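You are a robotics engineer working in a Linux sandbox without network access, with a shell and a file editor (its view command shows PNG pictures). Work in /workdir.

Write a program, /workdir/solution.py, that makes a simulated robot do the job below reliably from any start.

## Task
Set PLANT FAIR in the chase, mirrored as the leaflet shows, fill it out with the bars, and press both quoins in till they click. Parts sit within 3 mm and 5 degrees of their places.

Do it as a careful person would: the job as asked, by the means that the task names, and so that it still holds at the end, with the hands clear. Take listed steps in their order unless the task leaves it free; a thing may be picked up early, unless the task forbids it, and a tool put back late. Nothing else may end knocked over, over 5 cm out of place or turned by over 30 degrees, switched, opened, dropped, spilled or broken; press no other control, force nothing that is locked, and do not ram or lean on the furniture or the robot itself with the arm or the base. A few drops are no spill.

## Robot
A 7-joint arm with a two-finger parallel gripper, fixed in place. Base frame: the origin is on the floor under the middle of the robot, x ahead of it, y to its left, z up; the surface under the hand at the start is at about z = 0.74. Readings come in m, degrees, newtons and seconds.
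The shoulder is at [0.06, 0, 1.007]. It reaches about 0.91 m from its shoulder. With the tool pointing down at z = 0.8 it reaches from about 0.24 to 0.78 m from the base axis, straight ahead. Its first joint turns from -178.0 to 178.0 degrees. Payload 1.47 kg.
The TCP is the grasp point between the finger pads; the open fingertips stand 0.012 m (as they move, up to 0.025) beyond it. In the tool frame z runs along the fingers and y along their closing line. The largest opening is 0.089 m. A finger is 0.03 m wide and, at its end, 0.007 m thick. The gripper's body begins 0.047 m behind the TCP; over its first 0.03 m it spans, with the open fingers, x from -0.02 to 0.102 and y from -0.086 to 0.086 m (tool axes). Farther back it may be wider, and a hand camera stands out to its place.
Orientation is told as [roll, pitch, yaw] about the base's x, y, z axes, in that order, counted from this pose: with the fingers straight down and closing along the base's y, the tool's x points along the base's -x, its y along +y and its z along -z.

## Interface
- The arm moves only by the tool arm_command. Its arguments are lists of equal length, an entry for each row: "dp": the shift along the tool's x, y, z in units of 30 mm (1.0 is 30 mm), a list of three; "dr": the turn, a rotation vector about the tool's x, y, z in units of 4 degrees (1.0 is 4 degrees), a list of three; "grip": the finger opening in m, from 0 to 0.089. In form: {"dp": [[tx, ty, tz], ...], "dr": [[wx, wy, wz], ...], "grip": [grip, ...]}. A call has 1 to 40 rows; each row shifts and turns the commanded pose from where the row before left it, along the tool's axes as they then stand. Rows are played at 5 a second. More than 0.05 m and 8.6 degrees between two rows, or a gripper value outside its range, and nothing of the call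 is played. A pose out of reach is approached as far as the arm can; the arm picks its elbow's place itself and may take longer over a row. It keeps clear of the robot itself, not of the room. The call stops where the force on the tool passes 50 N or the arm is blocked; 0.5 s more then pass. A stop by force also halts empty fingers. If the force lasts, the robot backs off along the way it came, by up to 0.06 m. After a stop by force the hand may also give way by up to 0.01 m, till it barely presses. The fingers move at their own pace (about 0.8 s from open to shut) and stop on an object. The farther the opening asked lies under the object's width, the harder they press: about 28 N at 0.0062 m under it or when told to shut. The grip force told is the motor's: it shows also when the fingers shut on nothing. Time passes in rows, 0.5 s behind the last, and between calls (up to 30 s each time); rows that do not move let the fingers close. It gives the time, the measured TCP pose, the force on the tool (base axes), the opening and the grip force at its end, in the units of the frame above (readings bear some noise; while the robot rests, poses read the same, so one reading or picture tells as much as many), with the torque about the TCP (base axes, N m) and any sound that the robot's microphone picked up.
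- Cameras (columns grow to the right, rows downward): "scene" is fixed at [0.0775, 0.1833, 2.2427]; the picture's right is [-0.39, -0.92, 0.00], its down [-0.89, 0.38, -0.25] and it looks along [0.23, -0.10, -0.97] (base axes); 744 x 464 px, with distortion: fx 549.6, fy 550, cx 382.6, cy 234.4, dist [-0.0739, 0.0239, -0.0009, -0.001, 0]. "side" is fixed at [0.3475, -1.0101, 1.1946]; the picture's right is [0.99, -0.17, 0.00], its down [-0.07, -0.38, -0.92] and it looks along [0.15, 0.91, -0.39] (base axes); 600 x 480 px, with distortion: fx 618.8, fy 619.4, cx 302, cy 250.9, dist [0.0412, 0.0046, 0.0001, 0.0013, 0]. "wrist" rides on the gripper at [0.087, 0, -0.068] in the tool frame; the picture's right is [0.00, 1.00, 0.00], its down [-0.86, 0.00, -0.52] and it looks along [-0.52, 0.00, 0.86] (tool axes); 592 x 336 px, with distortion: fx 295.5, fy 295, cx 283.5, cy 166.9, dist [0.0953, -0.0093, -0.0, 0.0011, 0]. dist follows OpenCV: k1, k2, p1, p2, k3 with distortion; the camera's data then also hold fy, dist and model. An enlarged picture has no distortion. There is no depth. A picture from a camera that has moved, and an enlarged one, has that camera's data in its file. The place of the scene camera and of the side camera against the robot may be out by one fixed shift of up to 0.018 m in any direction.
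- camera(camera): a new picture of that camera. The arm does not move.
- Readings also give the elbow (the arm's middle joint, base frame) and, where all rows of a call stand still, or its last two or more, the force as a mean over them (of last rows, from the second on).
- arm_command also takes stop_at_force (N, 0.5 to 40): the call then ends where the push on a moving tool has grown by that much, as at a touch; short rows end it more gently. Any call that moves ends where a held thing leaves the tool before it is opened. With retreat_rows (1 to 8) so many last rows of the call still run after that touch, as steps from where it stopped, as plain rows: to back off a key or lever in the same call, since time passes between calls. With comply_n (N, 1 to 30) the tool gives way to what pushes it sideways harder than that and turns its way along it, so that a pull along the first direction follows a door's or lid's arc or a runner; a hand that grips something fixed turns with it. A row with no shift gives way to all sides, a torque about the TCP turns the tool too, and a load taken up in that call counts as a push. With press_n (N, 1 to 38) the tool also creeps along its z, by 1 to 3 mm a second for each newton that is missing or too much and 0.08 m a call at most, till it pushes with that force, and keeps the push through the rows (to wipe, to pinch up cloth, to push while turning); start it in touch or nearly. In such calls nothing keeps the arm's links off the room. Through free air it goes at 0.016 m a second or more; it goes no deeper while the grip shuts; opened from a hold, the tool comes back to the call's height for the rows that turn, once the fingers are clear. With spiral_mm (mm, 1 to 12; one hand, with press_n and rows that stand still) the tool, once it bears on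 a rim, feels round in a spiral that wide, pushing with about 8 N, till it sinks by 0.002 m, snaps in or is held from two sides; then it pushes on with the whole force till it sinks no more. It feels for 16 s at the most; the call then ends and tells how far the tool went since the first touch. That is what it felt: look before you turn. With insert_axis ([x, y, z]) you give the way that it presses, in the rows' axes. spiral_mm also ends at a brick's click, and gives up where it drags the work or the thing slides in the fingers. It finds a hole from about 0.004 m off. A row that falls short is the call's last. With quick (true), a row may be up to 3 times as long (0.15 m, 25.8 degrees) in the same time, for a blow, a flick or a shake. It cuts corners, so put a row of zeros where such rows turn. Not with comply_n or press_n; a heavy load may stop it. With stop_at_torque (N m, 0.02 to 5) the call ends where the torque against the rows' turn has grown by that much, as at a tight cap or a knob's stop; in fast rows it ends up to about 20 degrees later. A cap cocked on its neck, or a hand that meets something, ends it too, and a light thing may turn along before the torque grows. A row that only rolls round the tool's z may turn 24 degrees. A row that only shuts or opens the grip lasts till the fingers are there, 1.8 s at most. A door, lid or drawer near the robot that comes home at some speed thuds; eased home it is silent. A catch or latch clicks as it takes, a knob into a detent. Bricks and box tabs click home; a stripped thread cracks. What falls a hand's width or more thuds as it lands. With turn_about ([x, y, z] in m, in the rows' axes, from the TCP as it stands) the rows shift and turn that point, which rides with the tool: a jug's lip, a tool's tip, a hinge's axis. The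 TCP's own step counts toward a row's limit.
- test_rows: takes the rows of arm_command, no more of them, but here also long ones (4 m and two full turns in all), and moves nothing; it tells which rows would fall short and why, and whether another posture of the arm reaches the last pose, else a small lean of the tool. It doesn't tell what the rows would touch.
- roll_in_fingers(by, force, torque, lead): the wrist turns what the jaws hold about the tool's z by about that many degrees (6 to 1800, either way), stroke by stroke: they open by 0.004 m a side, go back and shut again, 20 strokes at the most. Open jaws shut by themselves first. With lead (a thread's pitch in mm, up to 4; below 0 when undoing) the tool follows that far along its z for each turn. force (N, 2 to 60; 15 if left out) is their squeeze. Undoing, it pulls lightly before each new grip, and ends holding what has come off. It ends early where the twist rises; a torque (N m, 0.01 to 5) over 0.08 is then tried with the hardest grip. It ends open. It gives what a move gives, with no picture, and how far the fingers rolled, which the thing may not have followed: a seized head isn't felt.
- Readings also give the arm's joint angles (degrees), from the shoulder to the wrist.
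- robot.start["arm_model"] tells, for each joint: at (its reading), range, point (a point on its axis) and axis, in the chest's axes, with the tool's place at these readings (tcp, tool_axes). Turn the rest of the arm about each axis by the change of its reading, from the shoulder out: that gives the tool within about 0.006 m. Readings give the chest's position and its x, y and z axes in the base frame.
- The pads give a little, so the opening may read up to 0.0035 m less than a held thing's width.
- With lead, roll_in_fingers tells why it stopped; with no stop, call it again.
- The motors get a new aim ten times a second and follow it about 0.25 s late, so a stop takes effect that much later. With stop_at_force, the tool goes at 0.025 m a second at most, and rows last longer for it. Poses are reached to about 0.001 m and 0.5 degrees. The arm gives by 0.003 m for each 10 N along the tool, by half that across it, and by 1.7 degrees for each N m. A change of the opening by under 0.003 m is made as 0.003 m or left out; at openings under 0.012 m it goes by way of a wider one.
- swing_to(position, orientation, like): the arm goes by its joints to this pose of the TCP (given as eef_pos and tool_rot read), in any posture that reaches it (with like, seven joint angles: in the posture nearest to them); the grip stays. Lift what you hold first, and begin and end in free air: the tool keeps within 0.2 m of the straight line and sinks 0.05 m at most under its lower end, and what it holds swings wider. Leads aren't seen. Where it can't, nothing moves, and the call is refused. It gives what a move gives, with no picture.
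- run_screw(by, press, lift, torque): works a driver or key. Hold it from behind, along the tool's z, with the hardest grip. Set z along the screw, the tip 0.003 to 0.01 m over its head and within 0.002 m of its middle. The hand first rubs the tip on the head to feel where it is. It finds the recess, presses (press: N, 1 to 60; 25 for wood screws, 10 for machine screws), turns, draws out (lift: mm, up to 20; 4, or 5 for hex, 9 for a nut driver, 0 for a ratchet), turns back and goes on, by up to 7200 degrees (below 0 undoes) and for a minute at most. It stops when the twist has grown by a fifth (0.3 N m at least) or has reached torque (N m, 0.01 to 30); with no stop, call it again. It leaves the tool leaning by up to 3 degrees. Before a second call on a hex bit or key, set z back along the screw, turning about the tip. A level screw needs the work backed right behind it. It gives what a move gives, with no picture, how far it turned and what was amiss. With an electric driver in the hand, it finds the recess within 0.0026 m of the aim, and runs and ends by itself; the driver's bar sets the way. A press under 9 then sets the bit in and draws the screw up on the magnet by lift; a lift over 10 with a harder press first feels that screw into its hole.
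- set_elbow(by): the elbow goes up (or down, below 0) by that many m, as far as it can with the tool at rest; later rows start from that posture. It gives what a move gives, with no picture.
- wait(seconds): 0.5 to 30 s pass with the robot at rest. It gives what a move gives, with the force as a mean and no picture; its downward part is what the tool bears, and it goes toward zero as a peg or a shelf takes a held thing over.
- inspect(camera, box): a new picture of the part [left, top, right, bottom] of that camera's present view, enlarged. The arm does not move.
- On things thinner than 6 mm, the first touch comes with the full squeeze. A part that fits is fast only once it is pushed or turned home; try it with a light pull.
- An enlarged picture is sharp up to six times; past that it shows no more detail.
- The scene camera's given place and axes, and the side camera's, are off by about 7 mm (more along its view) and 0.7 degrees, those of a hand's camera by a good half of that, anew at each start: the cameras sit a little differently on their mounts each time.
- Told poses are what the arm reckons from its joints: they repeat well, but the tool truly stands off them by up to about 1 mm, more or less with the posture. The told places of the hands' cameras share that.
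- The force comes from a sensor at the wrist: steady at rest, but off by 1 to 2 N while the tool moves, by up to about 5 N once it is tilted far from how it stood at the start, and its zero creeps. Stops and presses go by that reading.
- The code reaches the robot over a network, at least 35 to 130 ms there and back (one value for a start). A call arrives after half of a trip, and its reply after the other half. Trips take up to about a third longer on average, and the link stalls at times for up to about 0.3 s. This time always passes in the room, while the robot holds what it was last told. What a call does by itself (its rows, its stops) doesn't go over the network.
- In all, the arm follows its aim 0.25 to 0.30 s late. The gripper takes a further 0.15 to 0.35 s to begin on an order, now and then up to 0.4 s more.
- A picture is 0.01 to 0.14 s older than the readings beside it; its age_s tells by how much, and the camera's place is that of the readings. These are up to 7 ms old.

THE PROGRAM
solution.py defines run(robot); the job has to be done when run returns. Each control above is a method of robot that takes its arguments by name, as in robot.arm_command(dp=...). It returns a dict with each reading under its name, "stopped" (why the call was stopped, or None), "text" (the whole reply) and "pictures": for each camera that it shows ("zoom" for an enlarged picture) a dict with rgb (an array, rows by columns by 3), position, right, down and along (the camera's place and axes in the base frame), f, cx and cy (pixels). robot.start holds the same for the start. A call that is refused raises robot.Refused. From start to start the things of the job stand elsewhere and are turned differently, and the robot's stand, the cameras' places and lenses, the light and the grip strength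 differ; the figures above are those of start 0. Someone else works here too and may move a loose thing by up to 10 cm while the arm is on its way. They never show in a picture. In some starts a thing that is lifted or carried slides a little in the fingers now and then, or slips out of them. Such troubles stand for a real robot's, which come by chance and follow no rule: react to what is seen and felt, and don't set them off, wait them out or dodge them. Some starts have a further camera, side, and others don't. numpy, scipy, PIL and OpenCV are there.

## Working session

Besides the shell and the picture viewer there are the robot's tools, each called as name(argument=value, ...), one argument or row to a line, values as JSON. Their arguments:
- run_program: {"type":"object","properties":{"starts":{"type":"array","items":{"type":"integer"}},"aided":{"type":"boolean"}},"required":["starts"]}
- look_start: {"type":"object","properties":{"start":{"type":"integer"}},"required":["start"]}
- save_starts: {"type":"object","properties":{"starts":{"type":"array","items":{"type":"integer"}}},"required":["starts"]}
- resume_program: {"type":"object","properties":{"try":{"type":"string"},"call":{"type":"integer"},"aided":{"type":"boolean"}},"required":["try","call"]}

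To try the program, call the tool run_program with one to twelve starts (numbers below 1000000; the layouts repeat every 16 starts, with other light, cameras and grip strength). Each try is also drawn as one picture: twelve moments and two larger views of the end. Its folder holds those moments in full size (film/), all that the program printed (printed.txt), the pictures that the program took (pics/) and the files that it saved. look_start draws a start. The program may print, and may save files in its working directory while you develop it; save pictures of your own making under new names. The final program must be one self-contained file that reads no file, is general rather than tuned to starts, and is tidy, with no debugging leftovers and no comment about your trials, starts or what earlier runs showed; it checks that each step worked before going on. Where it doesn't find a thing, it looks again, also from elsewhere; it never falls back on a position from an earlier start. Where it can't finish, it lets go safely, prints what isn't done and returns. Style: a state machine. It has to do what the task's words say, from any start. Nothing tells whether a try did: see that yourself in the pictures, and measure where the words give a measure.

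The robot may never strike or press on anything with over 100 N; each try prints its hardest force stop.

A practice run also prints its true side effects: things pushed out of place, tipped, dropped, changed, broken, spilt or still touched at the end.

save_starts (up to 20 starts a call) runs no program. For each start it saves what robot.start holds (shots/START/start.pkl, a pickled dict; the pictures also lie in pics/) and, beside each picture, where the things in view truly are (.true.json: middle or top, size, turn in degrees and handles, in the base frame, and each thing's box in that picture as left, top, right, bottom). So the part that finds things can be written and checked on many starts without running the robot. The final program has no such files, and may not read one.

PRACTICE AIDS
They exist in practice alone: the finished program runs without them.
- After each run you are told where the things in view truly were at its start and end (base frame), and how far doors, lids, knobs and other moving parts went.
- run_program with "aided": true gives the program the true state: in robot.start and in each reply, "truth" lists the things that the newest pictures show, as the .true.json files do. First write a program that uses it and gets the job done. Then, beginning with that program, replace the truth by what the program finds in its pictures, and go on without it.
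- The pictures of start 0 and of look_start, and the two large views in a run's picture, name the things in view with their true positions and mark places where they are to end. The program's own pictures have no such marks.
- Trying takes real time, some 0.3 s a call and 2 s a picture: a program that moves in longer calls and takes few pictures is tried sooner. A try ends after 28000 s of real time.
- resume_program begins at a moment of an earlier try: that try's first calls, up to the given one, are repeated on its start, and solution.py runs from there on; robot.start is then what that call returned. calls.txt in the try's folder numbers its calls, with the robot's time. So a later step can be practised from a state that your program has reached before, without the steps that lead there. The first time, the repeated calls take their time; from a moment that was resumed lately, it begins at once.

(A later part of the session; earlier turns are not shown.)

```bash
cd /workdir; cat src/e_plan.py src/z_dev.py; cat build.sh; cat dev/lib.py dev/ed.py dev/exp.py dev/resume.py
```

```text
# ---------------------------------------------------------------------------------- planning

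OVER_BARS, OVER_TYPE = BAR_HIGH + 1.3, TYPE_HIGH + 1


@dataclass(eq=False)
class Slot:
    """A part's place in the chase, and how it gets there."""
    name: str
    place: np.ndarray       # in the chase's frame
    pack: tuple             # it is put this far to the head and the left of there, so that the last parts go in
    tips: float             # the fingertips' height over the part's foot in the grip
    floor: float            # the height over the bed that they keep, to clear the neighbours
    entry: tuple = (0, 0)   # the part is let down this far short of its goal,
    sill: float = 0         # goes sideways with its foot at least this high,
    drop: tuple = (0, 0)    # and is let go this far short of its goal, to be pushed the rest of the way
    part: Part = None       # what sits there
    locked: bool = False
    tries: int = 0

    def holds(self, part, chase):
        """Whether this part sits here as it should."""
        place = chase @ self.place
        return (part.shape.upright is None and part.distance(place[:, 3]) < 2.3 and abs(part.turn_to(place)) < 3.5
                and part.top() < place[2, 3] + part.shape.extent[1, 2] + 2.8)

    def done(self):
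        return self.part is not None and (self.locked or 'quoin' not in self.name)


def forme():
    """The places in the leaflet's order."""
    def row(x, names):
        edges = 67 - np.cumsum([0] + [TYPE_WIDTHS[name] for name in names])
        return [Slot(name, flat(x, y), (0.9, 0.7), 12, OVER_BARS, (-2, -2))
                for name, y in zip(names, (edges[1:] + edges[:-1]) / 2)]
    return [Slot('long metal bar', flat(57, 0, 0, 90), (0.85, 0), 3, 0, (-19, 0), drop=(-19, 0)),
            Slot('short metal bar', flat(-12.5, 79.5), (-0.2, 0.8), 3, 0, (0, -19), drop=(0, -19)),
            *row(23.5, 'TNALP'),
            Slot('reglet', flat(-4, -4, 0, 90), (0.9, 0.6), 3, 0, (-19, -2), drop=(-19, 0)),
            *row(-31.5, ['flower', *'RIAF', 'flower']),
            Slot('long wooden bar', flat(-61, -4, 0, 90), (0.9, 0.6), 9.5, OVER_TYPE, (-2.5, -2), 18.5),
            Slot('short wooden bar', flat(-12.5, -83.5), (0.2, 0.7), 9.5, OVER_TYPE, (0, -2.5), 18.5),
            Slot('long quoin', flat(-78.3, 0, 0, 90), (0, 0), 7, OVER_BARS),
            Slot('short quoin', flat(0, -100.8), (0, 0), 7, OVER_BARS)]


@dataclass(eq=False)
class Grasp:
    purpose: str            # 'set', 'fetch' or 'turn'
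    part: Part
    hold: np.ndarray        # the TCP's pose in the part's frame
    width: float
    opening: float = OPEN
    after: np.ndarray = None    # for a turn: the TCP's pose at its end, in the part's frame before it
    shut: np.ndarray = None     # for a fetch: the hold once the fingers have squared the part up

    def pose(self):
        return self.part.pose @ self.hold


@functools.lru_cache
def hand_points(opening):
    """Points on the underside of the fingers, the gripper and the wrist, in the tool's frame."""
    tip = fingertips(opening)
    points = [(x, side * (opening / 2 + share * thick), tip - back) for x in np.linspace(-15, 15, 7)
              for side in (-1, 1) for thick, back in FINGER_BACK for share in (0, 0.5, 1)]
    points += itertools.product(np.linspace(-20, 102, 6), np.linspace(-86, 86, 7), (-47, -77))
    points += [55 * heading(angle) + z * UP for angle in range(0, 360, 45) for z in (-100, -160, -220)]
    return np.array(points)


def on_floor(pose, width, floor):
    """This pose, raised or lowered till the lowest corner of the fingers is at this height."""
    tips = corners((-FINGER_WIDE / 2, -width / 2, fingertips(width)), (FINGER_WIDE / 2, width / 2, fingertips(width)))
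    return raised(pose, floor - apply(pose, tips)[:, 2].min())


def pinch(point, yaw, tilt, width, at):
    """The pose that has this point at[0] along the pads and at[1] up from the fingertips."""
    return hand(point, yaw, tilt) @ frame((-at[0], 0, at[1] - fingertips(width)))


def usable(pose):
    """Whether the arm reaches a grasp, the way to it, and the way up."""
    return all(map(reachable, (pose, drawn_back(pose), raised(pose, CARRY))))


class Planner:
    """Chooses grasps and free spots for a slot's part from the heights of all else on the table."""

    def __init__(self, fixtures, table, others, slot, chase):
        self.table, self.slot, self.place = table, slot, chase @ slot.place
        heights = np.zeros_like(fixtures)
        for other in sorted(others, key=Part.top):
            paint(heights, other.footprint(), other.top() - table)
        self.heights = cv2.dilate(np.maximum(heights, fixtures), np.ones((4, 4)))

    def clear(self, points):
        return np.all(points[:, 2] - self.table > under(self.heights, points) + 0.9)

    def feasible(self, grasp):
        """Whether the hand gets to this grasp and can shut; sets the opening to come with."""
        pose = grasp.pose()
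        if not (self.clear(apply(pose, hand_points(grasp.width))) and usable(pose)):
            return False
        for opening in np.minimum(grasp.width + np.array([12, 9, 6, 18, 26, 36, 48, 62]), OPEN):
            points = np.concatenate([apply(pose, hand_points(opening) - back * UP) for back in (0, 12, 25, 50)])
            if self.clear(points) and not grasp.part.covers(points, 2).any():
                grasp.opening = opening
                return True
        return False

    def next_grasp(self, part):
        if part.lean() > 3:
            return None
        return self.grasp_to_set(part) if part.shape.upright is None else self.grasp_to_turn(part)

    def grasp_to_set(self, part):
        """An upright grasp with which the part can go straight to its place."""
        shape, grasps = part.shape, []
        depths = (self.slot.tips, OVER_BARS) if shape.name in GLYPHS and part.pose[2, 3] > self.table + 4 else (self.slot.tips,)
        for tips, side in itertools.product(depths, (0, 180)):
            if shape.name in GLYPHS:    # along the block, the fingers short of its left neighbour
                width, yaw, point = shape.size[0], side + 90, (0, min(0, (shape.size[1] - FINGER_WIDE) / 2 - 1.5), 0)
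            else:                       # across the bar, with one end in the camera's view
                width, yaw, point = shape.size[1], side, max(0, shape.size[0] / 2 - 76) * heading(side)
            hold = on_floor(hand(point, yaw), width, tips)
            if usable(self.place @ hold):
                grasps += [Grasp('set', Part(shape, part.pose @ flat(0, 0, 0, turn)), hold, width)
                           for turn in ((0, 180) if shape.two_way else (0,))]

        def twisting(grasp):
            here, there = to_polar(grasp.pose())[3], to_polar(self.place @ grasp.hold)[3]
            return round(grasp.hold[2, 3]), abs(here - there) + abs(here)
        return next(filter(self.feasible, sorted(grasps, key=twisting)), None)

    def grasp_to_fetch(self, part):
        """Any grasp that lifts the part, the straighter and the deeper the better."""
        middle, size, options = part.shape.extent.mean(axis=0), np.ptp(part.shape.extent, axis=0), []
        top = part.shape.size[2]
        for across, side, skew, tilt in itertools.product((0, 1), (0, 180), range(-60, 61, 10), (0, 12, 22, 30, 38, 45)):
            yaw = side + 90 * (1 - across)
            lean = np.degrees(np.arccos(np.clip(-(part.pose @ hand(middle, yaw + skew, tilt))[2, 2], -1, 1)))
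            for share, tips in itertools.product((0, -0.12, 0.12, -0.25, 0.25, -0.38, 0.38), (2.5, top / 2, top - 5.5, top - 2)):
                if size[across] < 55 and lean < 50 and (abs(share) < 0.3 or size[1 - across] > 100):
                    cost = (lean + tilt) / 60 + abs(skew) / 10 + abs(share) * (20 if part.shape.colour == 'metal' else 8)
                    options.append((cost + 8 * (tips / top) ** 2, across, yaw, skew, tilt, share, tips))
        for _, across, yaw, skew, tilt, share, tips in sorted(options):
            point, width = middle + share * size * (across, 1 - across, 0), size[across]
            hold, shut = (on_floor(pinch(point, yaw + turn, tilt, width, (-min(tilt / 5, 6), 6)), width, tips)
                          for turn in (skew, 0))
            grasp = Grasp('fetch', part, hold, width, shut=shut)
            if self.feasible(grasp):
                return grasp
        return None

    def grasp_to_turn(self, part):
        """A grasp by the ends that rolls a toppled part most of the way back onto its foot."""
        shape = part.shape
        axis = shape.upright / 90
        width = abs(shape.size @ axis)
        grasps = []
        for yaw in (angle_of(axis) + 90, angle_of(axis) - 90):
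            tilts = (-20, 52) if np.cross(heading(yaw), UP) @ axis > 0 else (52, -20)
            holds = [on_floor(pinch(shape.middle, yaw, tilt, width, (-7, 2)), width, 1.5) for tilt in tilts]
            sunk = Part(shape, holds[1] @ inverse(holds[0])).bottom()
            grasp = Grasp('turn', part, holds[0], width, after=raised(holds[1], max(0, -sunk)))
            end = part.pose @ grasp.after
            if usable(end) and self.clear(apply(end, hand_points(OPEN))):
                grasps.append(grasp)
        return next(filter(self.feasible, grasps), None) if width < OPEN - 8 and self.has_room(part, 15) else None

    def has_room(self, part, margin):
        outline = part.footprint(margin)
        shares = np.linspace(0, 1, 30)[:, None, None]
        points = outline[0] + shares * (outline[1] - outline[0]) + shares.swapaxes(0, 1) * (outline[3] - outline[0])
        return not under(self.heights, points).any()

    def spot(self, pose, shape, held, width):
        """Where the hand, now at this pose, can set the held part level on the table for its next grasp."""
        pose = flat(*(pose @ held)[:2, 3], self.table, yaw_of(pose @ held)) @ inverse(held)
        polar = to_polar(pose)
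        squared = polar[3] - yaw_of(pose @ held) + polar[1]
        twists = [polar[3]] if np.linalg.norm(polar[4:]) > 5 else wrap(squared + np.arange(0, 360, 90))
        options = sorted(itertools.product(range(400, 641, 20), range(-60, 61, 3), twists), key=lambda option: (
            np.linalg.norm(around_shoulder(*option[:2], polar[2]) - pose[:3, 3]) + abs(option[2] - polar[3]) / 2))
        for choosy, margin in itertools.product((True, False), (32, 20)):
            for radius, bearing, twist in options:
                spot = from_polar(radius, bearing, polar[2], twist, *polar[4:])
                part = Part(shape, spot @ held)
                if (self.has_room(part, margin) and reachable(spot, 30) and self.clear(apply(raised(spot, 1), hand_points(
                        width + 20))) and (not choosy or self.next_grasp(part))):
                    return spot
        return None


# ---- development only
import pickle
INJECT=0
DEBUG=[]; LOG=[]; LINES=[]
np.set_printoptions(precision=2,suppress=True,linewidth=200,legacy='1.25' if np.__version__[0]=='2' else False)
class Rec:
    def __init__(s,r): s.r=r; s.start=r.start; s.Refused=r.Refused; s.n=0; s.t=0; s.w=0; s.state=s.dropped=s.slot=None; s.rng=np.random.default_rng(int(r.start['pictures']['wrist']['rgb'].sum()) if 'pictures' in r.start and 'wrist' in r.start['pictures'] else 0); LOG.append(('start',{},{k:v for k,v in r.start.items() if k!='pictures'}))
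    def __getattr__(s,n):
        def f(**k):
            if n=='arm_command' and INJECT and s.state=='carry' and 'stop_at_force' not in k and len(k['dp'])>6 and max(k['grip'])==0 and s.rng.random()<INJECT*(0.25 if s.dropped==s.slot else 1):
                left=np.cumsum([30*np.linalg.norm(d) for d in k['dp']][::-1])[::-1]; i=int(np.argmax(left<=s.rng.uniform(0,190))); s.dropped=s.slot
                k=dict(dp=k['dp'][:i+2],dr=k['dr'][:i+2],grip=([0]*max(i-1,0)+[min(0.089,s.w+0.008)]*9)[:len(k['dp'][:i+2])])
                LOG.append((n,k,s.r.arm_command(**k))); s.n+=1; say('INJECT',left[i])
                k=dict(dp=[[0,0,-0.6]],dr=[[0,0,0]],grip=[0.089]); LOG.append((n,k,s.r.arm_command(**k))); s.n+=1
                k=dict(dp=[[0,0,0]]*5,dr=[[0,0,0]]*5,grip=[0]*5); r=dict(s.r.arm_command(**k),stopped='the held thing left the tool')
            else: r=getattr(s.r,n)(**k)
            s.n+=1; s.t=r.get('time',s.t); s.w=r.get('gripper_width',s.w); LOG.append((n,k,r))
            if r.get('stopped') and 'changed by as much' not in r['stopped'] and 'left the tool' not in r['stopped']: say('   !!',r['stopped'])
            for key in r:
                if 'reach' in key or 'sound' in key or 'heard' in key or 'microphone' in key: say('   !!',key,r[key])
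            return r
        return f
def say(*a):
    LINES.append(' '.join(str(round(float(x),2)) if isinstance(x,(float,np.floating)) else str(x) for x in a))
def trace(job,state):
    r=job.arm.robot; r.state=state.__name__; r.slot=job.slot and id(job.slot)
    LOG.append(('state',state.__name__,dict(call=r.n,slot=job.slot and job.slot.name,done=[s.part and s.part.pose for s in job.slots],chase=job.chase,mount=job.arm.mount,held=job.held,grey=job.grey,table=job.table,leads=list(job.leads),fixtures=job.fixtures.astype('float16')[::2,::2] if state.__name__=='check' and job.reference is None else None,parts=[(p.shape.name,p.shape.upright,p.pose) for p in job.parts],grasp=job.grasp and (job.grasp.purpose,job.grasp.part.shape.name,job.grasp.part.shape.upright,job.grasp.part.pose,job.grasp.hold))))
    if state.__name__ in ('choose','search','recover','finish','relocate'): say('#',state.__name__,'call',r.n,'t',r.t)
    if r.n>2500: raise RuntimeError('too long')
_run=run
def run(robot):
    import traceback
    try: _run(Rec(robot))
    except Exception: say(traceback.format_exc()); print(traceback.format_exc()[-600:])
    finally:
        pickle.dump(LOG,open('log.pkl','wb')); open('trace.txt','w').write('\n'.join(LINES)+'\n')
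#!/bin/sh
cd /workdir && cat src/[a-z]_*.py > solution.py && python3 -c "import ast;ast.parse(open('solution.py').read())" && wc -l solution.py
import glob,pickle,sys,time
sys.path.insert(0,'/workdir/dev')
from util import grid,truth
for f in sorted(glob.glob('/workdir/src/[a-y]_*.py')): exec(compile(open(f).read(),f,'exec'),globals())
np.set_printoptions(precision=2,suppress=True,linewidth=200)
def draw(view,items,s=2):
    im=cv2.resize(view.rgb.astype('uint8'),None,fx=s,fy=s,interpolation=cv2.INTER_CUBIC)
    for shape,pose in items:
        for u in view.project(apply(pose,facing(view,shape,pose)[:,0])):
            cv2.circle(im,tuple((((u+.5)*s-.5)*16).astype(int)),10,(255,0,255),-1,cv2.LINE_AA,4)
    return im
def survey(s):
    L=pickle.load(open(f'/workdir/runs/008_start{s}/log.pkl','rb')); x=pickle.load(open(f'/workdir/dev/cal{s}.pkl','rb'))
    return [View(l['pic'],frame(x[:3],x[3:6])) for l in L], flat(x[6],x[7],748.1,x[8])
DEBUG=[]
def say(*a): pass
def load(run):
    """calls (index = call number) and states"""
    L=pickle.load(open(glob.glob(f'/workdir/runs/{run}*/log.pkl')[0],'rb'))
    return [l for l in L if l[0]!='state'],[(l[1],l[2]) for l in L if l[0]=='state']
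def state_at(S,n): return [s for _,s in S if s['call']<n][-1]
def vw(C,S,n): return View(C[n][2]['pictures']['zoom'],state_at(S,n)['mount'])
def pose_of(r):
    p=frame(1000*np.array(r['eef_pos'])); p[:3,:3]=Rotation.from_euler('xyz',r['tool_rot'],degrees=True).as_matrix()*(-1,1,-1); return p
def show(C,a,b):
    for n in range(a,b):
        k,args,r=C[n]
        if k=='inspect': print(n,'pic'); continue
        print(n,len(args.get('dp',[])),args.get('stop_at_force',''),r['time'],np.array(r['eef_pos'])*1000,r['tool_rot'],'F',r['force'],'M',r['moment'],'w',r['gripper_width'],r['finger_force'],(r['stopped'] or '')[:40])
def surveys(run):
    """each survey of a run: (first call, views, state after)"""
    C,S=load(run); out=[]
    for k,(name,st) in enumerate(S[:-1]):
        if name in('find_chase','search'):
            after=[s for _,s in S[k+1:] if s['chase'] is not None and not np.allclose(s['mount'],np.eye(4))][0]
            out.append((st['call'],[View(C[n][2]['pictures']['zoom'],after['mount']) for n in range(st['call']+1,S[k+1][1]['call']+1) if C[n][0]=='inspect'],after))
    return out
def sub(path,old,new,count=1):
    path='/workdir/src/'+path
    s=open(path).read(); assert old in s,(path,old); open(path,'w').write(s.replace(old,new,count))
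def between(path,a,b,new):
    path='/workdir/src/'+path
    s=open(path).read(); i=s.index(a); j=s.index(b,i) if b else len(s); open(path,'w').write(s[:i]+new+s[j:])
"""exp.py RUN CALL FILE: writes solution.py that restores the job at CALL and runs FILE's experiment(job)"""
exec(open('/workdir/dev/lib.py').read())
import os
C,S=load(sys.argv[1]); call=int(sys.argv[2]); st=[s for _,s in S if s['call']<=call][-1]
L=lambda a: 'None' if a is None else f'np.array({np.array(a).tolist()})'
tail=f'''
def _run(robot):
    job=Job(robot); job.chase={L(st['chase'])}; job.arm.mount={L(st['mount'])}
    job.grey={L(st['grey'])}; job.table={float(st['table'])}
    for slot,d in zip(job.slots,[{','.join(L(p) for p in st['done'])}]):
        if d is not None: slot.part=Part(SHAPES[slot.name],d)
    experiment(job)
'''+open(sys.argv[3]).read()
os.system('/workdir/build.sh'); open('/workdir/solution.py','a').write(tail)
"""resume.py RUN CALL [state] [ndone]: writes solution.py that continues RUN from CALL"""
exec(open('/workdir/dev/lib.py').read())
import os
C,S=load(sys.argv[1]); call=int(sys.argv[2]); st=[s for _,s in S if s['call']<=call][-1]
done=[p is not None for p in st['done']] if 'done' in st else [k<int(sys.argv[4]) for k in range(18)]
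tail=f'''
def _run(robot):
    job=Job(robot); job.chase=np.array({st['chase'].tolist()}); job.arm.mount=np.array({st['mount'].tolist()})
    job.grey=np.array({st['grey'].tolist()}); job.table={float(st['table'])}
    for slot,d in zip(job.slots,{done}):
        if d: slot.part=Part(SHAPES[slot.name],job.chase@slot.place)
    job.run(job.{sys.argv[3] if len(sys.argv)>3 else 'search'})
'''
os.system('/workdir/build.sh'); open('/workdir/solution.py','a').write(tail)
```

```bash
cd /workdir; cat src/c_vision.py
```

```text
# ------------------------------------------------------------------------------------ vision

class View:
    """One picture of the wrist camera; mount corrects the camera's told pose."""

    def __init__(self, picture, mount):
        self.rgb = picture['rgb'].astype(np.float32)
        self.focal, self.centre = picture['f'], np.array([picture['cx'], picture['cy']])
        self.told = frame(1000 * np.array(picture['position']))
        self.told[:3, :3] = Rotation.from_matrix(
            np.column_stack([picture['right'], picture['down'], picture['along']])).as_matrix()
        self.pose = self.told @ mount
        smooth = 130 * np.log(cv2.GaussianBlur(self.rgb, (0, 0), 0.7) + 15)
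        self.slopes = [cv2.Sobel(smooth, -1, dx, 1 - dx, scale=1 / 8) for dx in (1, 0)]

    def project(self, points):
        seen = apply(inverse(self.pose), points)
        return self.centre + self.focal * seen[..., :2] / np.maximum(seen[..., 2:], 1)

    def shows(self, pixels, margin=2):
        return np.all((pixels >= margin) & (pixels < np.array(self.rgb.shape[1::-1]) - 1 - margin), axis=-1)

    def silhouette(self, parts):
        drawn = np.zeros(self.rgb.shape[:2], np.uint8)
        for part in parts:
            for each in part.shape.boxes:
                pixels = self.project(apply(part.pose, corners(*each)))
                if self.shows(pixels, -150).all():
                    cv2.fillConvexPoly(drawn, cv2.convexHull(np.rint(16 * pixels).astype(np.int32)), 1, shift=4)
        return drawn

    def edge_profiles(self, pixels, normals, steps):
        """How surely an edge crosses each normal at each of these steps along it."""
        at = pixels[:, None] + normals[:, None] * steps[:, None]
        slope = sum(sample(self.slopes[k], at, cv2.INTER_CUBIC) * normals[:, k, None, None] for k in (0, 1))
        strength = np.linalg.norm(slope, axis=-1)
        peak = (strength > np.roll(strength, 1, 1)) & (strength >= np.roll(strength, -1, 1)) & self.shows(at)
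        peak[:, [0, -1]] = False
        return (peak * strength ** 2 / (strength ** 2 + 6.0 ** 2)).astype(np.float32)


def sample(image, pixels, how=cv2.INTER_LINEAR):
    return cv2.remap(image, pixels.astype(np.float32), None, how, borderMode=cv2.BORDER_REPLICATE)


def facing(view, shape, pose):
    """The edge samples that are turned to the camera, not hidden, and lie in its picture."""
    edges = shape.edges
    sight = apply(inverse(pose), view.pose[:3, 3]) - edges[:, 0]
    sight /= np.linalg.norm(sight, axis=1, keepdims=True)
    shown = np.einsum('nkd,nd->nk', edges[:, 2:], sight).max(axis=1) > 0.1
    for low, high in shape.boxes[:shape.solid]:
        enters, leaves = np.sort([(side - edges[:, 0]) / sight for side in (low + 0.1, high - 0.1)], axis=0)
        shown &= leaves.min(axis=1) < np.maximum(enters.max(axis=1), 0)
    return edges[shown & view.shows(view.project(apply(pose, edges[:, 0])), 4)]


def across_edges(view, edges, pose):
    """Where these edge samples lie in the picture, and their normals there."""
    pixels = view.project(apply(pose, edges[:, 0]))
    normals = (view.project(apply(pose, edges[:, 0] + edges[:, 1])) - pixels) @ [[0, 1], [-1, 0]]
    return pixels, normals / np.linalg.norm(normals, axis=1, keepdims=True)


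def edge_support(views, shape, pose):
    """The directions of the model's edge samples that face the cameras, and how surely the pictures show each."""
    directions, support = [np.zeros((0, 3))], [np.zeros(0)]
    for view in views:
        seen = facing(view, shape, pose)
        if len(seen):
            near = max(1.5, 0.9 * view.focal / np.linalg.norm(view.pose[:3, 3] - pose[:3, 3]))
            directions.append(seen[:, 1])
            support.append(view.edge_profiles(*across_edges(view, seen, pose), np.linspace(-near, near, 13)).max(axis=1))
    return np.concatenate(directions), np.concatenate(support)


def agreement(views, shape, pose):
    """The share of a model's lengthwise or of its crosswise edges that the pictures show, whichever is less."""
    directions, support = edge_support(views, shape, pose)
    groups = [np.abs(directions[:, axis]) > 0.7 for axis in (0, 1)]
    return min(support[group].mean() if group.sum() >= 4 else 0.0 for group in groups)


def evidence(views, part):
    return np.sum(edge_support(views, part.shape, part.pose)[1] - 0.6) / 50


def fit_edges(views, shape, pose, spread):
    """Moves a model within about spread (shift and turn, in its own axes) onto the pictures' edges.

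    Returns the pose and the share of the model's edges that the pictures show there.
    """
    random = np.random.default_rng(0)
    spread = np.array(spread, float)
    pitch, score = 0.25, 0.0
    for scale in (1, 0.3, 0.1):
        marks = [(view, seen[:, 0], *across_edges(view, seen, pose))
                 for view in views for seen in [facing(view, shape, pose)] if len(seen) >= 20]
        if not marks:
            return pose, 0.0
        gains = np.array([edge_misses(marks, shifted(pose, shape, step)) for step in 0.01 * scale * np.diag(spread)]) / 0.01
        half = int((2.5 * np.linalg.norm(gains, axis=0).max() + 4) / pitch)
        peaks = np.concatenate([view.edge_profiles(pixels, normals, pitch * np.arange(-half, half + 1))
                                for view, _, pixels, normals in marks])
        mean, scatter = np.zeros(6), np.eye(6)
        for _ in range(8):
            tries = random.multivariate_normal(mean, scatter, 1500 if scale == 1 else 400)
            offsets = tries @ gains
            blur = max(0.7, 0.2 * offsets.std(axis=0).mean()) / pitch
            support = np.minimum(cv2.GaussianBlur(peaks, (0, 1), blur) * blur * np.sqrt(2 * np.pi), 1)
            columns = np.clip(np.rint(offsets / pitch).astype(int) + half, 0, 2 * half)
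            scores = support[np.arange(len(peaks)), columns].mean(axis=1)
            best = np.argsort(scores - 0.002 * scale * np.sum(tries ** 2, axis=1))[-30:]
            mean, scatter, score = tries[best].mean(axis=0), 1.5 * np.cov(tries[best].T), scores[best].mean()
        pose = shifted(pose, shape, mean * scale * spread)
    return pose, score


def shifted(pose, shape, step):
    """The pose after a shift and a turn about the shape's middle."""
    return pose @ frame(shape.middle + step[:3], step[3:]) @ frame(-shape.middle)


def edge_misses(marks, pose):
    """How far, at this pose, each edge sample lies beside the pixel that marks it."""
    return np.concatenate([np.sum((view.project(apply(pose, points)) - pixels) * normals, axis=1)
                           for view, points, pixels, normals in marks])


def resect(views, chase, spread):
    """The camera's seat on the hand and the chase's pose that agree best with these views; None if one fails."""
    marks = []
    for view in views:
        pose, score = fit_edges([view], CHASE, chase, spread)
        say('  resect', score)
        if score < 0.5:
            return None
        seen = facing(view, CHASE, pose)
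        marks.append((view, seen[:, 0], *across_edges(view, seen, pose)))

    def poses(x):
        return frame(x[:3], x[3:6]), chase @ flat(x[6], x[7], 0, x[8])

    def misses(x):
        mount, pose = poses(x)
        for view in views:
            view.pose = view.told @ mount
        return edge_misses(marks, pose)
    x = least_squares(misses, np.zeros(9)).x
    say('cal', x[:6], poses(x)[1][:3, 3], yaw_of(poses(x)[1]), np.std(misses(x)))
    return poses(x)


@dataclass(eq=False)
class Part:
    shape: Shape
    pose: np.ndarray

    def footprint(self, margin=0.0):
        (x0, y0, _), (x1, y1, _) = self.shape.extent + [[-margin], [margin]]
        return apply(self.pose, np.c_[rectangle(x0, x1, y0, y1), np.full(4, self.shape.middle[2])])

    def middle(self):
        return apply(self.pose, self.shape.middle)

    def top(self):
        return apply(self.pose, corners(*self.shape.extent))[:, 2].max()

    def bottom(self):
        return apply(self.pose, corners(*self.shape.extent))[:, 2].min()

    def lean(self):
        return np.degrees(np.arccos(min(self.pose[2, 2], 1)))

    def covers(self, points, margin):
        """Which of these points lie in it or under it."""
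        local, (low, high) = apply(inverse(self.pose), points), self.shape.extent
        return np.all(local < high + margin, axis=1) & np.all(local[:, :2] > low[:2] - margin, axis=1)

    def distance(self, point):
        return np.linalg.norm(self.pose[:2, 3] - point[:2])

    def turn_to(self, pose):
        return wrap(yaw_of(pose) - yaw_of(self.pose), 180 if self.shape.two_way else 360)


# Maps of the table have one cell for each square millimetre; rows run along x, columns along y.
MAP_CORNER, MAP_SIZE = np.array([150, -750]), (900, 1500)


def paint(image, polygon, value):
    cells = (np.asarray(polygon)[:, :2] - MAP_CORNER)[:, ::-1]
    cv2.fillPoly(image, [np.rint(cells * 16).astype(np.int32)], value, shift=4)


def under(image, points):
    cells = np.clip(np.rint(points[..., :2] - MAP_CORNER).astype(int), 0, np.array(MAP_SIZE) - 1)
    return image[cells[..., 0], cells[..., 1]]


def morph(mask, operation, size):
    return cv2.morphologyEx(mask.astype(np.uint8), operation, cv2.getStructuringElement(cv2.MORPH_ELLIPSE, (size, size)))


def patches(mask, least):
    """The middle, length, width and yaw of each patch in a map."""
    for contour in cv2.findContours(mask.astype(np.uint8), cv2.RETR_EXTERNAL, cv2.CHAIN_APPROX_SIMPLE)[0]:
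        if cv2.contourArea(contour) >= least:
            middle, (a, b), yaw = cv2.minAreaRect(contour[:, 0, ::-1] + MAP_CORNER.astype(np.int32))
            yield (np.array(middle), a, b, yaw) if a >= b else (np.array(middle), b, a, yaw + 90)


def tint_of(rgb):
    return np.log((rgb[..., ::2] + 4) / (rgb[..., 1:2] + 4))


def colour_masks(rgb, grey):
    """Sorts pixels by colour; grey is the tint that this camera gives to a grey thing."""
    red, blue = np.moveaxis(tint_of(rgb) - grey, -1, 0)
    depth, hue = np.hypot(red, blue), np.degrees(np.arctan2(-blue, red))
    table = (red < -0.045) & (red + blue < -0.11)
    return {'table': table, 'metal': ~table & (depth < 0.1), 'red': (depth > 0.2) & (np.abs(hue) < 30),
            'wood': (depth > 0.12) & (hue >= 30) & (hue < 70), 'brass': (depth > 0.2) & (hue >= 70) & (hue < 105)}


def silhouette_match(view, part, grey):
    """How well the part's silhouette agrees with what hides the table there."""
    drawn = view.silhouette([part])
    near = morph(drawn, cv2.MORPH_DILATE, 17) > 0
    hidden = ~colour_masks(cv2.blur(view.rgb, (3, 3))[near], grey)['table']
    return np.sum(hidden & drawn[near]) / max(np.sum(hidden | drawn[near]), 1)


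def identify(view, shapes, pose, spread, grey):
    """Which of these shapes lies at about this pose, either way round, and how."""
    fits = [Part(shape, fit_edges([view], shape, pose @ flat(0, 0, 0, turn), spread)[0])
            for shape in shapes for turn in ((0,) if shape.two_way else (0, 180))]
    return max(fits, key=lambda part: evidence([view], part) + 3 * silhouette_match(view, part, grey))


def type_template(name):
    """Where the top of a block shows wood, with a rim of 2 mm around it."""
    fine, size = 4, np.array([TYPE_LENGTH, TYPE_WIDTHS[name]]) + 4
    image = np.zeros(size * fine, np.float32)
    image[2 * fine:-2 * fine, 2 * fine:-2 * fine] = 1
    cv2.fillPoly(image, [np.rint((outline * (-1, 1) + size[::-1] / 2) * fine - 0.5).astype(np.int32)
                         for outline in GLYPHS[name]], 0)
    return cv2.GaussianBlur(cv2.resize(image, tuple(size[::-1]), interpolation=cv2.INTER_AREA), (0, 0), 0.7)


TEMPLATES = {name: type_template(name) for name in GLYPHS}


def read_type(warmth, around):
    """For each letter: how well it matches in a picture of red less blue that is centred on around, and where."""
    for name, template in TEMPLATES.items():
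        match = cv2.matchTemplate(warmth, template, cv2.TM_CCOEFF_NORMED)
        cell = np.unravel_index(match.argmax(), match.shape)
        yield match[cell], Part(SHAPES[name], around @ flat(*(cell - (np.array(match.shape) - 1) / 2)))


def square(half, z=0.0):
    steps = np.arange(-half, half + 1.0)
    return np.stack(np.meshgrid(steps, steps, z, indexing='ij'), axis=-1)[:, :, 0]


class Survey:
    """The table as these views show it from above, at the height of the parts' tops."""

    def __init__(self, views, table, grey=None):
        self.views, self.table = views, table
        cells = np.moveaxis(np.indices(MAP_SIZE, np.float32), 0, -1) + MAP_CORNER
        points = np.dstack([cells, np.full(MAP_SIZE, table + TYPE_BODY)])
        self.rgb = np.zeros(MAP_SIZE + (3,), np.float32)
        nearest, layers = np.full(MAP_SIZE, np.inf), []
        for view in views:
            pixels = view.project(points)
            seen, rgb = view.shows(pixels), sample(view.rgb, pixels)
            distance = np.where(seen, np.linalg.norm(cells - view.pose[:2, 3], axis=-1), np.inf)
            self.rgb[distance < nearest] = rgb[distance < nearest]
            nearest = np.minimum(nearest, distance)
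            layers.append((seen, cv2.blur(rgb, (3, 3))[seen]))
        self.seen = np.isfinite(nearest)
        self.grey = np.median(tint_of(self.rgb[self.seen]), axis=0) + 0.12 if grey is None else grey
        covered = self.seen.copy()
        for seen, rgb in layers:
            covered[seen] &= ~colour_masks(rgb, self.grey)['table']
        self.covered = morph(morph(covered, cv2.MORPH_CLOSE, 3), cv2.MORPH_OPEN, 5)

    def find_chase(self):
        """Roughly where the chase is, or None."""
        depth = cv2.distanceTransform(morph(self.covered, cv2.MORPH_CLOSE, 7), cv2.DIST_L2, 5)
        for middle, length, width, yaw in patches(depth > 60, 4000):
            if abs(length + 120 - np.ptp(PLATE[:, 1])) < 30 and abs(width + 120 - np.ptp(PLATE[:, 0])) < 30:
                return flat(*middle, self.table + BED_HIGH, wrap(yaw + 90, 180))
        return None

    def best_view(self, part):
        def rank(view):
            whole = view.shows(view.project(apply(part.pose, corners(*part.shape.extent))), 6).mean()
            return whole, -part.distance(view.pose[:, 3])
        return max(self.views, key=rank)

    def find_parts(self, chase):
        """The parts that lie on the table."""
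        free = self.covered.copy()
        for outline in (PLATE, CLAMPS):
            paint(free, apply(chase, np.c_[outline + 3 * np.sign(outline), np.zeros(4)]), 0)
        core = cv2.distanceTransform(free, cv2.DIST_L2, 5) > 40
        free &= cv2.distanceTransform(np.uint8(~core), cv2.DIST_L2, 5) > 43
        masks = colour_masks(cv2.blur(self.rgb, (3, 3)), self.grey)
        parts = []
        for find in (self.find_bars, self.find_type, self.find_bars):
            for part in find(masks, free):
                parts.append(part)
                paint(free, part.footprint(4), 0)
        return parts

    def find_bars(self, masks, free):
        parts = []
        for colour in ('wood', 'metal', 'red', 'brass'):
            mask = morph(morph(masks[colour] & free, cv2.MORPH_CLOSE, 3), cv2.MORPH_OPEN, 7)
            for middle, length, width, yaw in patches(mask, 400):
                pose = flat(*middle, self.table, yaw)
                shapes = [shape for name in SHAPES if name not in GLYPHS for shape in RESTING[name]
                          if shape.colour == colour and abs(shape.size[0] + 3 - length) < 13 and width < 45]
                if shapes:
                    view = self.best_view(Part(shapes[0], pose))
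                    part = identify(view, shapes, pose, (3, 3, 0, 0, 0, 2), self.grey)
                    if edge_support([view], part.shape, part.pose)[1].mean() > 0.62:
                        parts.append(part)
        return parts

    def find_type(self, masks, free):
        warmth = self.rgb[..., ::2] @ np.float32(np.exp(-self.grey) * (1, -1))
        matches = []
        for middle, length, _, _ in patches(morph(masks['wood'] & free, cv2.MORPH_CLOSE, 15) & free, 250):
            for yaw in range(0, 360, 5):
                around = flat(*middle, self.table, yaw)
                cells = apply(around, square(max(length // 2 + 8, 30)))[..., :2] - MAP_CORNER
                matches += read_type(sample(warmth, cells[..., ::-1]), around)
        tried, fits, parts = [], [], []
        for match, part in sorted(matches, key=lambda found: -found[0]):
            rivals = [other for other in tried if other.distance(part.pose[:, 3]) < 15]
            if match > 0.55 and len(rivals) < 4 and not any(
                    other.shape is part.shape and abs(other.turn_to(part.pose)) < 25 for other in rivals):
                tried.append(part)
                pose, score = fit_edges([self.best_view(part)], part.shape, part.pose, (1, 1, 0, 0, 0, 2))
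                fits.append((match + score, Part(part.shape, pose)))
        for score, part in sorted(fits, key=lambda fit: -fit[0]):
            if score > 1.3 and all(other.distance(part.pose[:, 3]) > 15 for other in parts):
                parts.append(part)
                DEBUG.append((part.shape.name,round(float(score),2),round(float(max([m for m,p in fits if p.distance(part.pose[:,3])<15 and p is not part],default=0)),2)))
        return parts

    def fixtures(self, chase, parts):
        """A map of how high the chase and the large things stand over the table, and the small things left over."""
        rest = self.covered.copy()
        for outline in [apply(chase, np.c_[o + 8 * np.sign(o), np.zeros(4)]) for o in (PLATE, CLAMPS)] + \
                [part.footprint(12) for part in parts]:
            paint(rest, outline, 0)
        rest = morph(rest, cv2.MORPH_OPEN, 7)
        heights, oddments = np.where(self.seen, 0, 40).astype(np.float32), []
        light = self.rgb.mean(axis=-1)
        count, labels, stats, _ = cv2.connectedComponentsWithStats(rest)
        for k in range(1, count):
            thing, area = labels == k, stats[k, cv2.CC_STAT_AREA]
            if area < 5500:
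                oddments += [Part(oddment(length, width), flat(*middle, self.table, yaw))
                             for middle, length, width, yaw in patches(thing, 0)]
            elif area > 15000 and np.median(light[thing]) > 0.9 * np.median(light[self.seen]):
                ramp = cv2.dilate(LEAFLET_SLOPE * np.cumsum(thing, axis=0, dtype=np.float32), np.ones((1, 81)))
                heights = np.where(np.maximum.accumulate(thing, axis=0), ramp + 10, heights)
            else:
                heights[thing] = np.maximum(heights[thing], 40)
        for outline, height in ((PLATE, BED_HIGH), (CLAMPS, BED_HIGH + WALL_HIGH),
                                (OUTSIDE, BED_HIGH + WALL_HIGH), (OPENING, BED_HIGH)):
            paint(heights, apply(chase, np.c_[outline, np.zeros(len(outline))]), height)
        return heights, oddments


def changes(view, earlier, chase):
    """Where a view of the chase differs by more than a shadow from one that was taken from the same place."""
    plane = apply(chase, np.c_[PLATE, np.full(4, WALL_HIGH)])
    warp = cv2.getPerspectiveTransform(np.float32(earlier.project(plane)), np.float32(view.project(plane)))
    before = cv2.warpPerspective(earlier.rgb, warp, view.rgb.shape[1::-1], borderMode=cv2.BORDER_REPLICATE)
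    now, before = (np.dstack([tint_of(rgb), np.log(rgb.mean(axis=-1) + 15)])
                   for rgb in (cv2.blur(view.rgb, (3, 3)), cv2.blur(before, (3, 3))))
    before += np.median(now - before, axis=(0, 1))
    return np.any((now > cv2.dilate(before, None) + (0.1, 0.1, 0.08))
                  | (now < cv2.erode(before, None) - (0.1, 0.1, 0.4)), axis=-1)


def additions(view, known, colour, grey):
    """Where a view shows what these known things don't explain, if a part of this colour is among them."""
    alike, others = (morph(view.silhouette([part for part in known if (part.shape.colour == colour) == same]),
                           cv2.MORPH_DILATE, 5) > 0 for same in (True, False))
    return ~alike & (~others | colour_masks(cv2.blur(view.rgb, (3, 3)), grey)[colour])


def likelihood(view, new, colour, grey):
    """From -1 to 1: how well each pixel suits a part of this colour that wasn't there before."""
    masks = colour_masks(cv2.blur(view.rgb, (3, 3)), grey)
    both = morph(morph(new & masks[colour], cv2.MORPH_OPEN, 2), cv2.MORPH_CLOSE, 13) > 0
    cue = np.select([masks['table'], both, new, masks[colour]], [-1, 1, 0.3, -0.1], -0.5)
    return np.pad(cv2.GaussianBlur(np.float32(cue[1:-1, 1:-1]), (0, 0), 1), 1)


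def leeway(shape, shift, turn, level):
    """A spread for fits, with less turn about the short axes of a long part; a level part keeps its height."""
    turns = turn * np.minimum(1, 55 / np.maximum(np.roll(shape.size, 1), np.roll(shape.size, 2)))
    return np.r_[shift * np.ones(3), turns] * ((1, 1, 0, 0, 0, 1) if level else 1)


def fit_silhouette(views, cues, shape, pose, spread):
    """Moves a shape's body till it covers the most of these likelihoods; returns that area and the pose."""
    points, normals = [], []
    for axis, side in itertools.product(range(3), (-0.5, 0.5)):
        counts = np.where(np.arange(3) == axis, 1, np.clip(shape.size // 4, 4, 14)).astype(int)
        shares = (np.array(list(np.ndindex(*counts))) + 0.5) / counts - 0.5 + side * np.eye(3)[axis]
        points.append(shares * shape.size)
        normals += [2 * side * np.eye(3)[axis] * np.prod(shape.size) / shape.size[axis] / len(shares)] * len(shares)
    points, normals = np.concatenate(points), np.array(normals)
    centred, random = pose @ frame(shape.middle), np.random.default_rng(0)
    mean, scatter = np.zeros(6), np.eye(6)
    for _ in range(10):
        tries = random.multivariate_normal(mean, scatter, 250)
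        turns = centred[:3, :3] @ Rotation.from_rotvec(tries[:, 3:] * spread[3:], degrees=True).as_matrix()
        middles = apply(centred, tries[:, :3] * spread[:3])
        areas = -2 * np.sum(tries ** 2, axis=1)
        for view, cue in zip(views, cues):
            sight = view.pose[:3, 3] - middles
            shown = np.einsum('nij,ni->nj', turns, sight / np.linalg.norm(sight, axis=1, keepdims=True)) @ normals.T
            pixels = view.project(points @ turns.swapaxes(1, 2) + middles[:, None])
            areas += np.sum(np.maximum(shown, 0) * sample(cue, pixels), axis=1) / len(views)
        best = np.argsort(areas)[-25:]
        mean, scatter = tries[best].mean(axis=0), 1.5 * np.cov(tries[best].T)
    return areas[best].mean(), shifted(pose, shape, mean * spread)


def lump(views, cues, near):
    """The middle and the yaw of the likeliest lump near a point of the table that all views show, or None."""
    steps = np.arange(-135, 136, 3)
    cells = near + np.stack(np.meshgrid(steps, steps, np.arange(4, 50, 5), indexing='ij'), axis=-1)
    filled = np.min([sample(cue, view.project(cells.reshape(len(steps), -1, 3))) for view, cue in zip(views, cues)], axis=0)
    filled = np.maximum(filled, 0).reshape(cells.shape[:3]) ** 2
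    count, labels = cv2.connectedComponents(morph(morph(filled.sum(axis=-1) > 1, cv2.MORPH_OPEN, 2), cv2.MORPH_CLOSE, 5))
    if count < 2:
        return None
    nearness = np.exp(-np.sum((cells - near) ** 2, axis=-1) / (2 * 70 ** 2))
    weights = max((filled * (labels == k)[..., None] for k in range(1, count)), key=lambda w: np.sum(w * nearness)).ravel()
    points = cells.reshape(-1, 3)
    return (np.average(points, axis=0, weights=weights),
            angle_of(np.linalg.eigh(np.cov(points[:, :2].T, aweights=weights))[1][:, 1]))


def locate(views, cues, name, near, ground):
    """How the part of this name lies near a point of the table, level on the ground or not; None if it isn't seen."""
    found = lump(views, cues, near)
    if found is None:
        return None
    (middle, yaw), fits = found, []
    for level, enough in ((True, 0.8), (False, 0.62)):
        rough = []
        for shape in RESTING[name]:
            foot = near[2] + under(ground, middle) if level else middle[2] - shape.middle[2]
            for turn in range(0, 180 if shape.two_way else 360, 45 if name in GLYPHS else 180):
                start = flat(*middle[:2], foot, yaw + turn)
                area, pose = fit_silhouette(views, cues, shape, start, leeway(shape, 3 + shape.size / 10, 15, level))
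                if not any(other is shape and np.linalg.norm(turn_of(inverse(known) @ pose)) < 5 for _, known, other in rough):
                    rough.append((area, pose, shape))
        most = max(max(area for area, _, _ in rough), 1)
        for area, pose, shape in rough:
            if area > 0.75 * most:
                part = Part(shape, fit_edges(views, shape, pose, leeway(shape, 2, 5, level))[0])
                fits.append((evidence(views, part) + area / 400 + 0.3 * level - part.lean() / 100, area, part))
        if fits:
            _, area, part = max(fits, key=lambda fit: fit[0])
            support = edge_support(views, part.shape, part.pose)[1]
            say('  locate', level, len(fits), [(str(p.shape.upright), round(float(s), 2), round(a), round(p.lean())) for s, a, p in sorted(fits, key=lambda f: -f[0])[:3]], support.mean())
            if area > 150 and support.sum() > enough * len(support):
                return part
    return None
```

```bash
cd /workdir; for s in 21 23; do echo == $s; grep -v -E "resect|^# choose|  held|  gripped|  seen|  grip |  down|  at " runs/020_start$s/trace.txt | cut -c1-220 | head -70; done
```

```text
== 21
cal [ 5.54  0.22 -0.96 -0.37  0.   -0.17] [605.4  -10.15 748.  ] 0.3 0.18
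cal [ 5.29  0.82 -0.88 -0.3   0.05 -0.15] [605.3  -10.18 748.  ] 0.26 0.29
stock 21 AAEFILNPRTfflllrsss [(array([ 205., -522.]), array([62.23, 59.4 ])), (array([207.25, 516.25]), array([58.69, 55.15]))]
long metal bar set [ 702.68  -32.92  768.01 -152.2     0.      0.  ] 36.6 3.0
# finish call 76 t 118.2
== 23
cal [-0.63  5.9   6.19 -0.31 -0.26  0.25] [604.71 -10.05 747.6 ] -0.04 0.14
cal [-0.58  5.9   6.35 -0.3  -0.26  0.25] [604.82 -10.14 747.6 ] -0.06 0.23
stock 23 AAEFILNPRTfflllrsss [(array([207. , 516.5]), array([65.76, 62.93])), (array([ 205.75, -508.75]), array([53.03, 49.5 ])), (array([ 247.5, -128.5]), array([11.,  7.])), (array([ 910.93, -457.03]), array([16.96,  9
long metal bar set [ 706.74  -34.39  767.61 -150.43    0.      0.  ] 36.6 3.0
INJECT 20.63
SETBACK a part has slipped out of the fingers
# recover call 63 t 98.8
# relocate call 66 t 103.7
  locate True 3 [('None', 12.33, 4730, 0), ('[-90   0   0]', 8.98, 3623, 0), ('[-90   0   0]', 8.96, 3623, 0)] 0.67
  locate False 6 [('None', 13.04, 5192, 2), ('[-90   0   0]', 12.49, 5198, 31), ('[-90   0   0]', 12.46, 5205, 32)] 0.62
  located None [ 34.53 -23.8   -0.33] 78.06 1.52
long metal bar set [583.45  -1.77 775.03  79.82  -1.13  -1.02] 30.6 3.0
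  aside [580.   -33.   767.53  89.99  -1.01  -1.14] [ 537.27 -329.74  739.94] [ 0.05 -0.09 57.1 ]
# relocate call 84 t 136.7
  locate True 1 [('None', 12.02, 4361, 0)] 0.99
  located None [ -68.77 -321.12   -8.1 ] 57.22 0.0
long metal bar set [580.41 -36.4  767.61 -86.37   0.     0.  ] 36.6 3.0
  aside [580.   -36.   768.8  -90.    -0.1   -0.01] [ 538.34 -328.15  740.27] [-0.05  0.09 53.9 ]
# relocate call 102 t 165.9
  locate True 1 [('None', 12.01, 4357, 0)] 0.99
  located None [ -66.58 -318.05   -8.1 ] 53.77 0.0
long metal bar set [580.39 -32.91 767.61  86.68   0.     0.  ] 36.6 3.0
INJECT 105.51
SETBACK a part has slipped out of the fingers
# recover call 118 t 193.3
# relocate call 121 t 198.4
  locate True 3 [('None', 11.86, 4602, 0), ('[-90   0   0]', 8.67, 3570, 0), ('[-90   0   0]', 8.52, 3570, 0)] 0.62
  locate False 6 [('None', 13.04, 4962, 6), ('None', 11.86, 4602, 0), ('[-90   0   0]', 11.48, 4946, 53)] 0.83
  located None [ 20.3  -92.68  10.16] 80.82 6.26
long metal bar fetch [573.3   -9.96 791.07  90.87   1.7   -6.02] 36.6 8.4
SETBACK a part has slipped out of the fingers
# recover call 134 t 221.5
# relocate call 137 t 226.5
  locate True 3 [('None', 8.97, 3559, 0), ('[-90   0   0]', 6.74, 2814, 0), ('[-90   0   0]', 6.73, 2814, 0)] 0.53
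  locate False 6 [('None', 9.01, 3659, 1), ('None', 8.97, 3559, 0), ('[-90   0   0]', 8.4, 3625, 52)] 0.56
# search call 143 t 235.1
stock 24 AAEFILNPRTffllrsss [(array([200. , 178.5]), array([6.36, 6.36])), (array([ 249.1, -127.7]), array([9.39, 6.71])), (array([ 457.25, -626.25]), array([10.61,  9.9 ])), (array([ 613.16, -219.2 ]), array([98.04, 26.
# relocate call 167 t 262.2
  locate False 3 [('None', 12.4, 5373, 7), ('[-90   0   0]', 12.03, 5369, 25), ('[-90   0   0]', 11.99, 5369, 27)] 0.31
# relocate call 173 t 277.2
  locate True 3 [('None', 8.98, 3766, 0), ('[-90   0   0]', 8.38, 3533, 0), ('[-90   0   0]', 8.02, 3391, 0)] 0.28
  locate False 6 [('None', 9.77, 4384, 3), ('[-90   0   0]', 9.65, 4351, 15), ('[-90   0   0]', 9.6, 4367, 22)] 0.21
# relocate call 179 t 287.0
  locate True 3 [('None', 8.86, 3493, 0), ('[-90   0   0]', 6.94, 2924, 0), ('[-90   0   0]', 6.92, 2924, 0)] 0.54
  locate False 6 [('None', 9.1, 3607, 3), ('None', 8.86, 3493, 0), ('[-90   0   0]', 8.31, 3554, 28)] 0.64
  located None [   5.4  -166.97   -4.32] 94.22 3.5
long metal bar fetch [577.32 -17.88 773.49 -68.05   4.35  -7.63] 36.6 5.07
  aside [600.   -33.   769.68 -68.16   4.47 -11.14] [ 562.98 -328.19  740.12] [ 0.   0.  78.8]
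# relocate call 196 t 318.7
  locate True 3 [('None', 12.18, 4414, 0), ('[-90   0   0]', 8.88, 3547, 0), ('[-90   0   0]', 8.87, 3547, 0)] 0.99
  located None [ -41.44 -316.92   -8.1 ] 78.44 0.0
long metal bar set [605.94 -34.42 767.61 -67.15   0.     0.  ] 36.6 3.0
  aside [600.   -36.   767.9  -90.     0.13  -0.05] [ 553.75 -340.14  739.87] [ 0.32  0.28 53.8 ]
# relocate call 214 t 347.7
  locate True 1 [('None', 12.08, 4385, 0)] 0.99
  located None [ -50.05 -329.66   -8.1 ] 53.72 0.0
long metal bar set [600.59 -32.99 767.61  86.71   0.     0.  ] 36.6 3.0
INJECT 105.76
SETBACK a part has slipped out of the fingers
# recover call 230 t 376.6
# relocate call 233 t 381.6
  locate True 3 [('None', 11.7, 4612, 0), ('[-90   0   0]', 8.83, 3576, 0), ('[-90   0   0]', 8.58, 3576, 0)] 0.56
  locate False 6 [('None', 11.96, 4905, 3), ('None', 11.7, 4612, 0), ('[-90   0   0]', 11.4, 4902, 33)] 0.51
  locate True 1 [('None', 2.83, 1226, 0)] 0.4
  locate False 4 [('None', 3.21, 1253, 4), ('None', 2.83, 1226, 0), ('[-90   0   0]', 2.72, 1203, 2)] 0.64
  located None [  24.16 -107.83   12.65] 82.7 4.2
long metal bar fetch [580.27 -11.95 793.67  94.6    1.21   4.03] 36.6 8.4
  aside [580.   -33.   773.01  90.     0.     0.  ] [ 546.96 -315.65  741.99] [ 0.25 -0.46 57.1 ]
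# relocate call 256 t 423.7
  locate True 1 [('None', 11.93, 4325, 0)] 0.99
```

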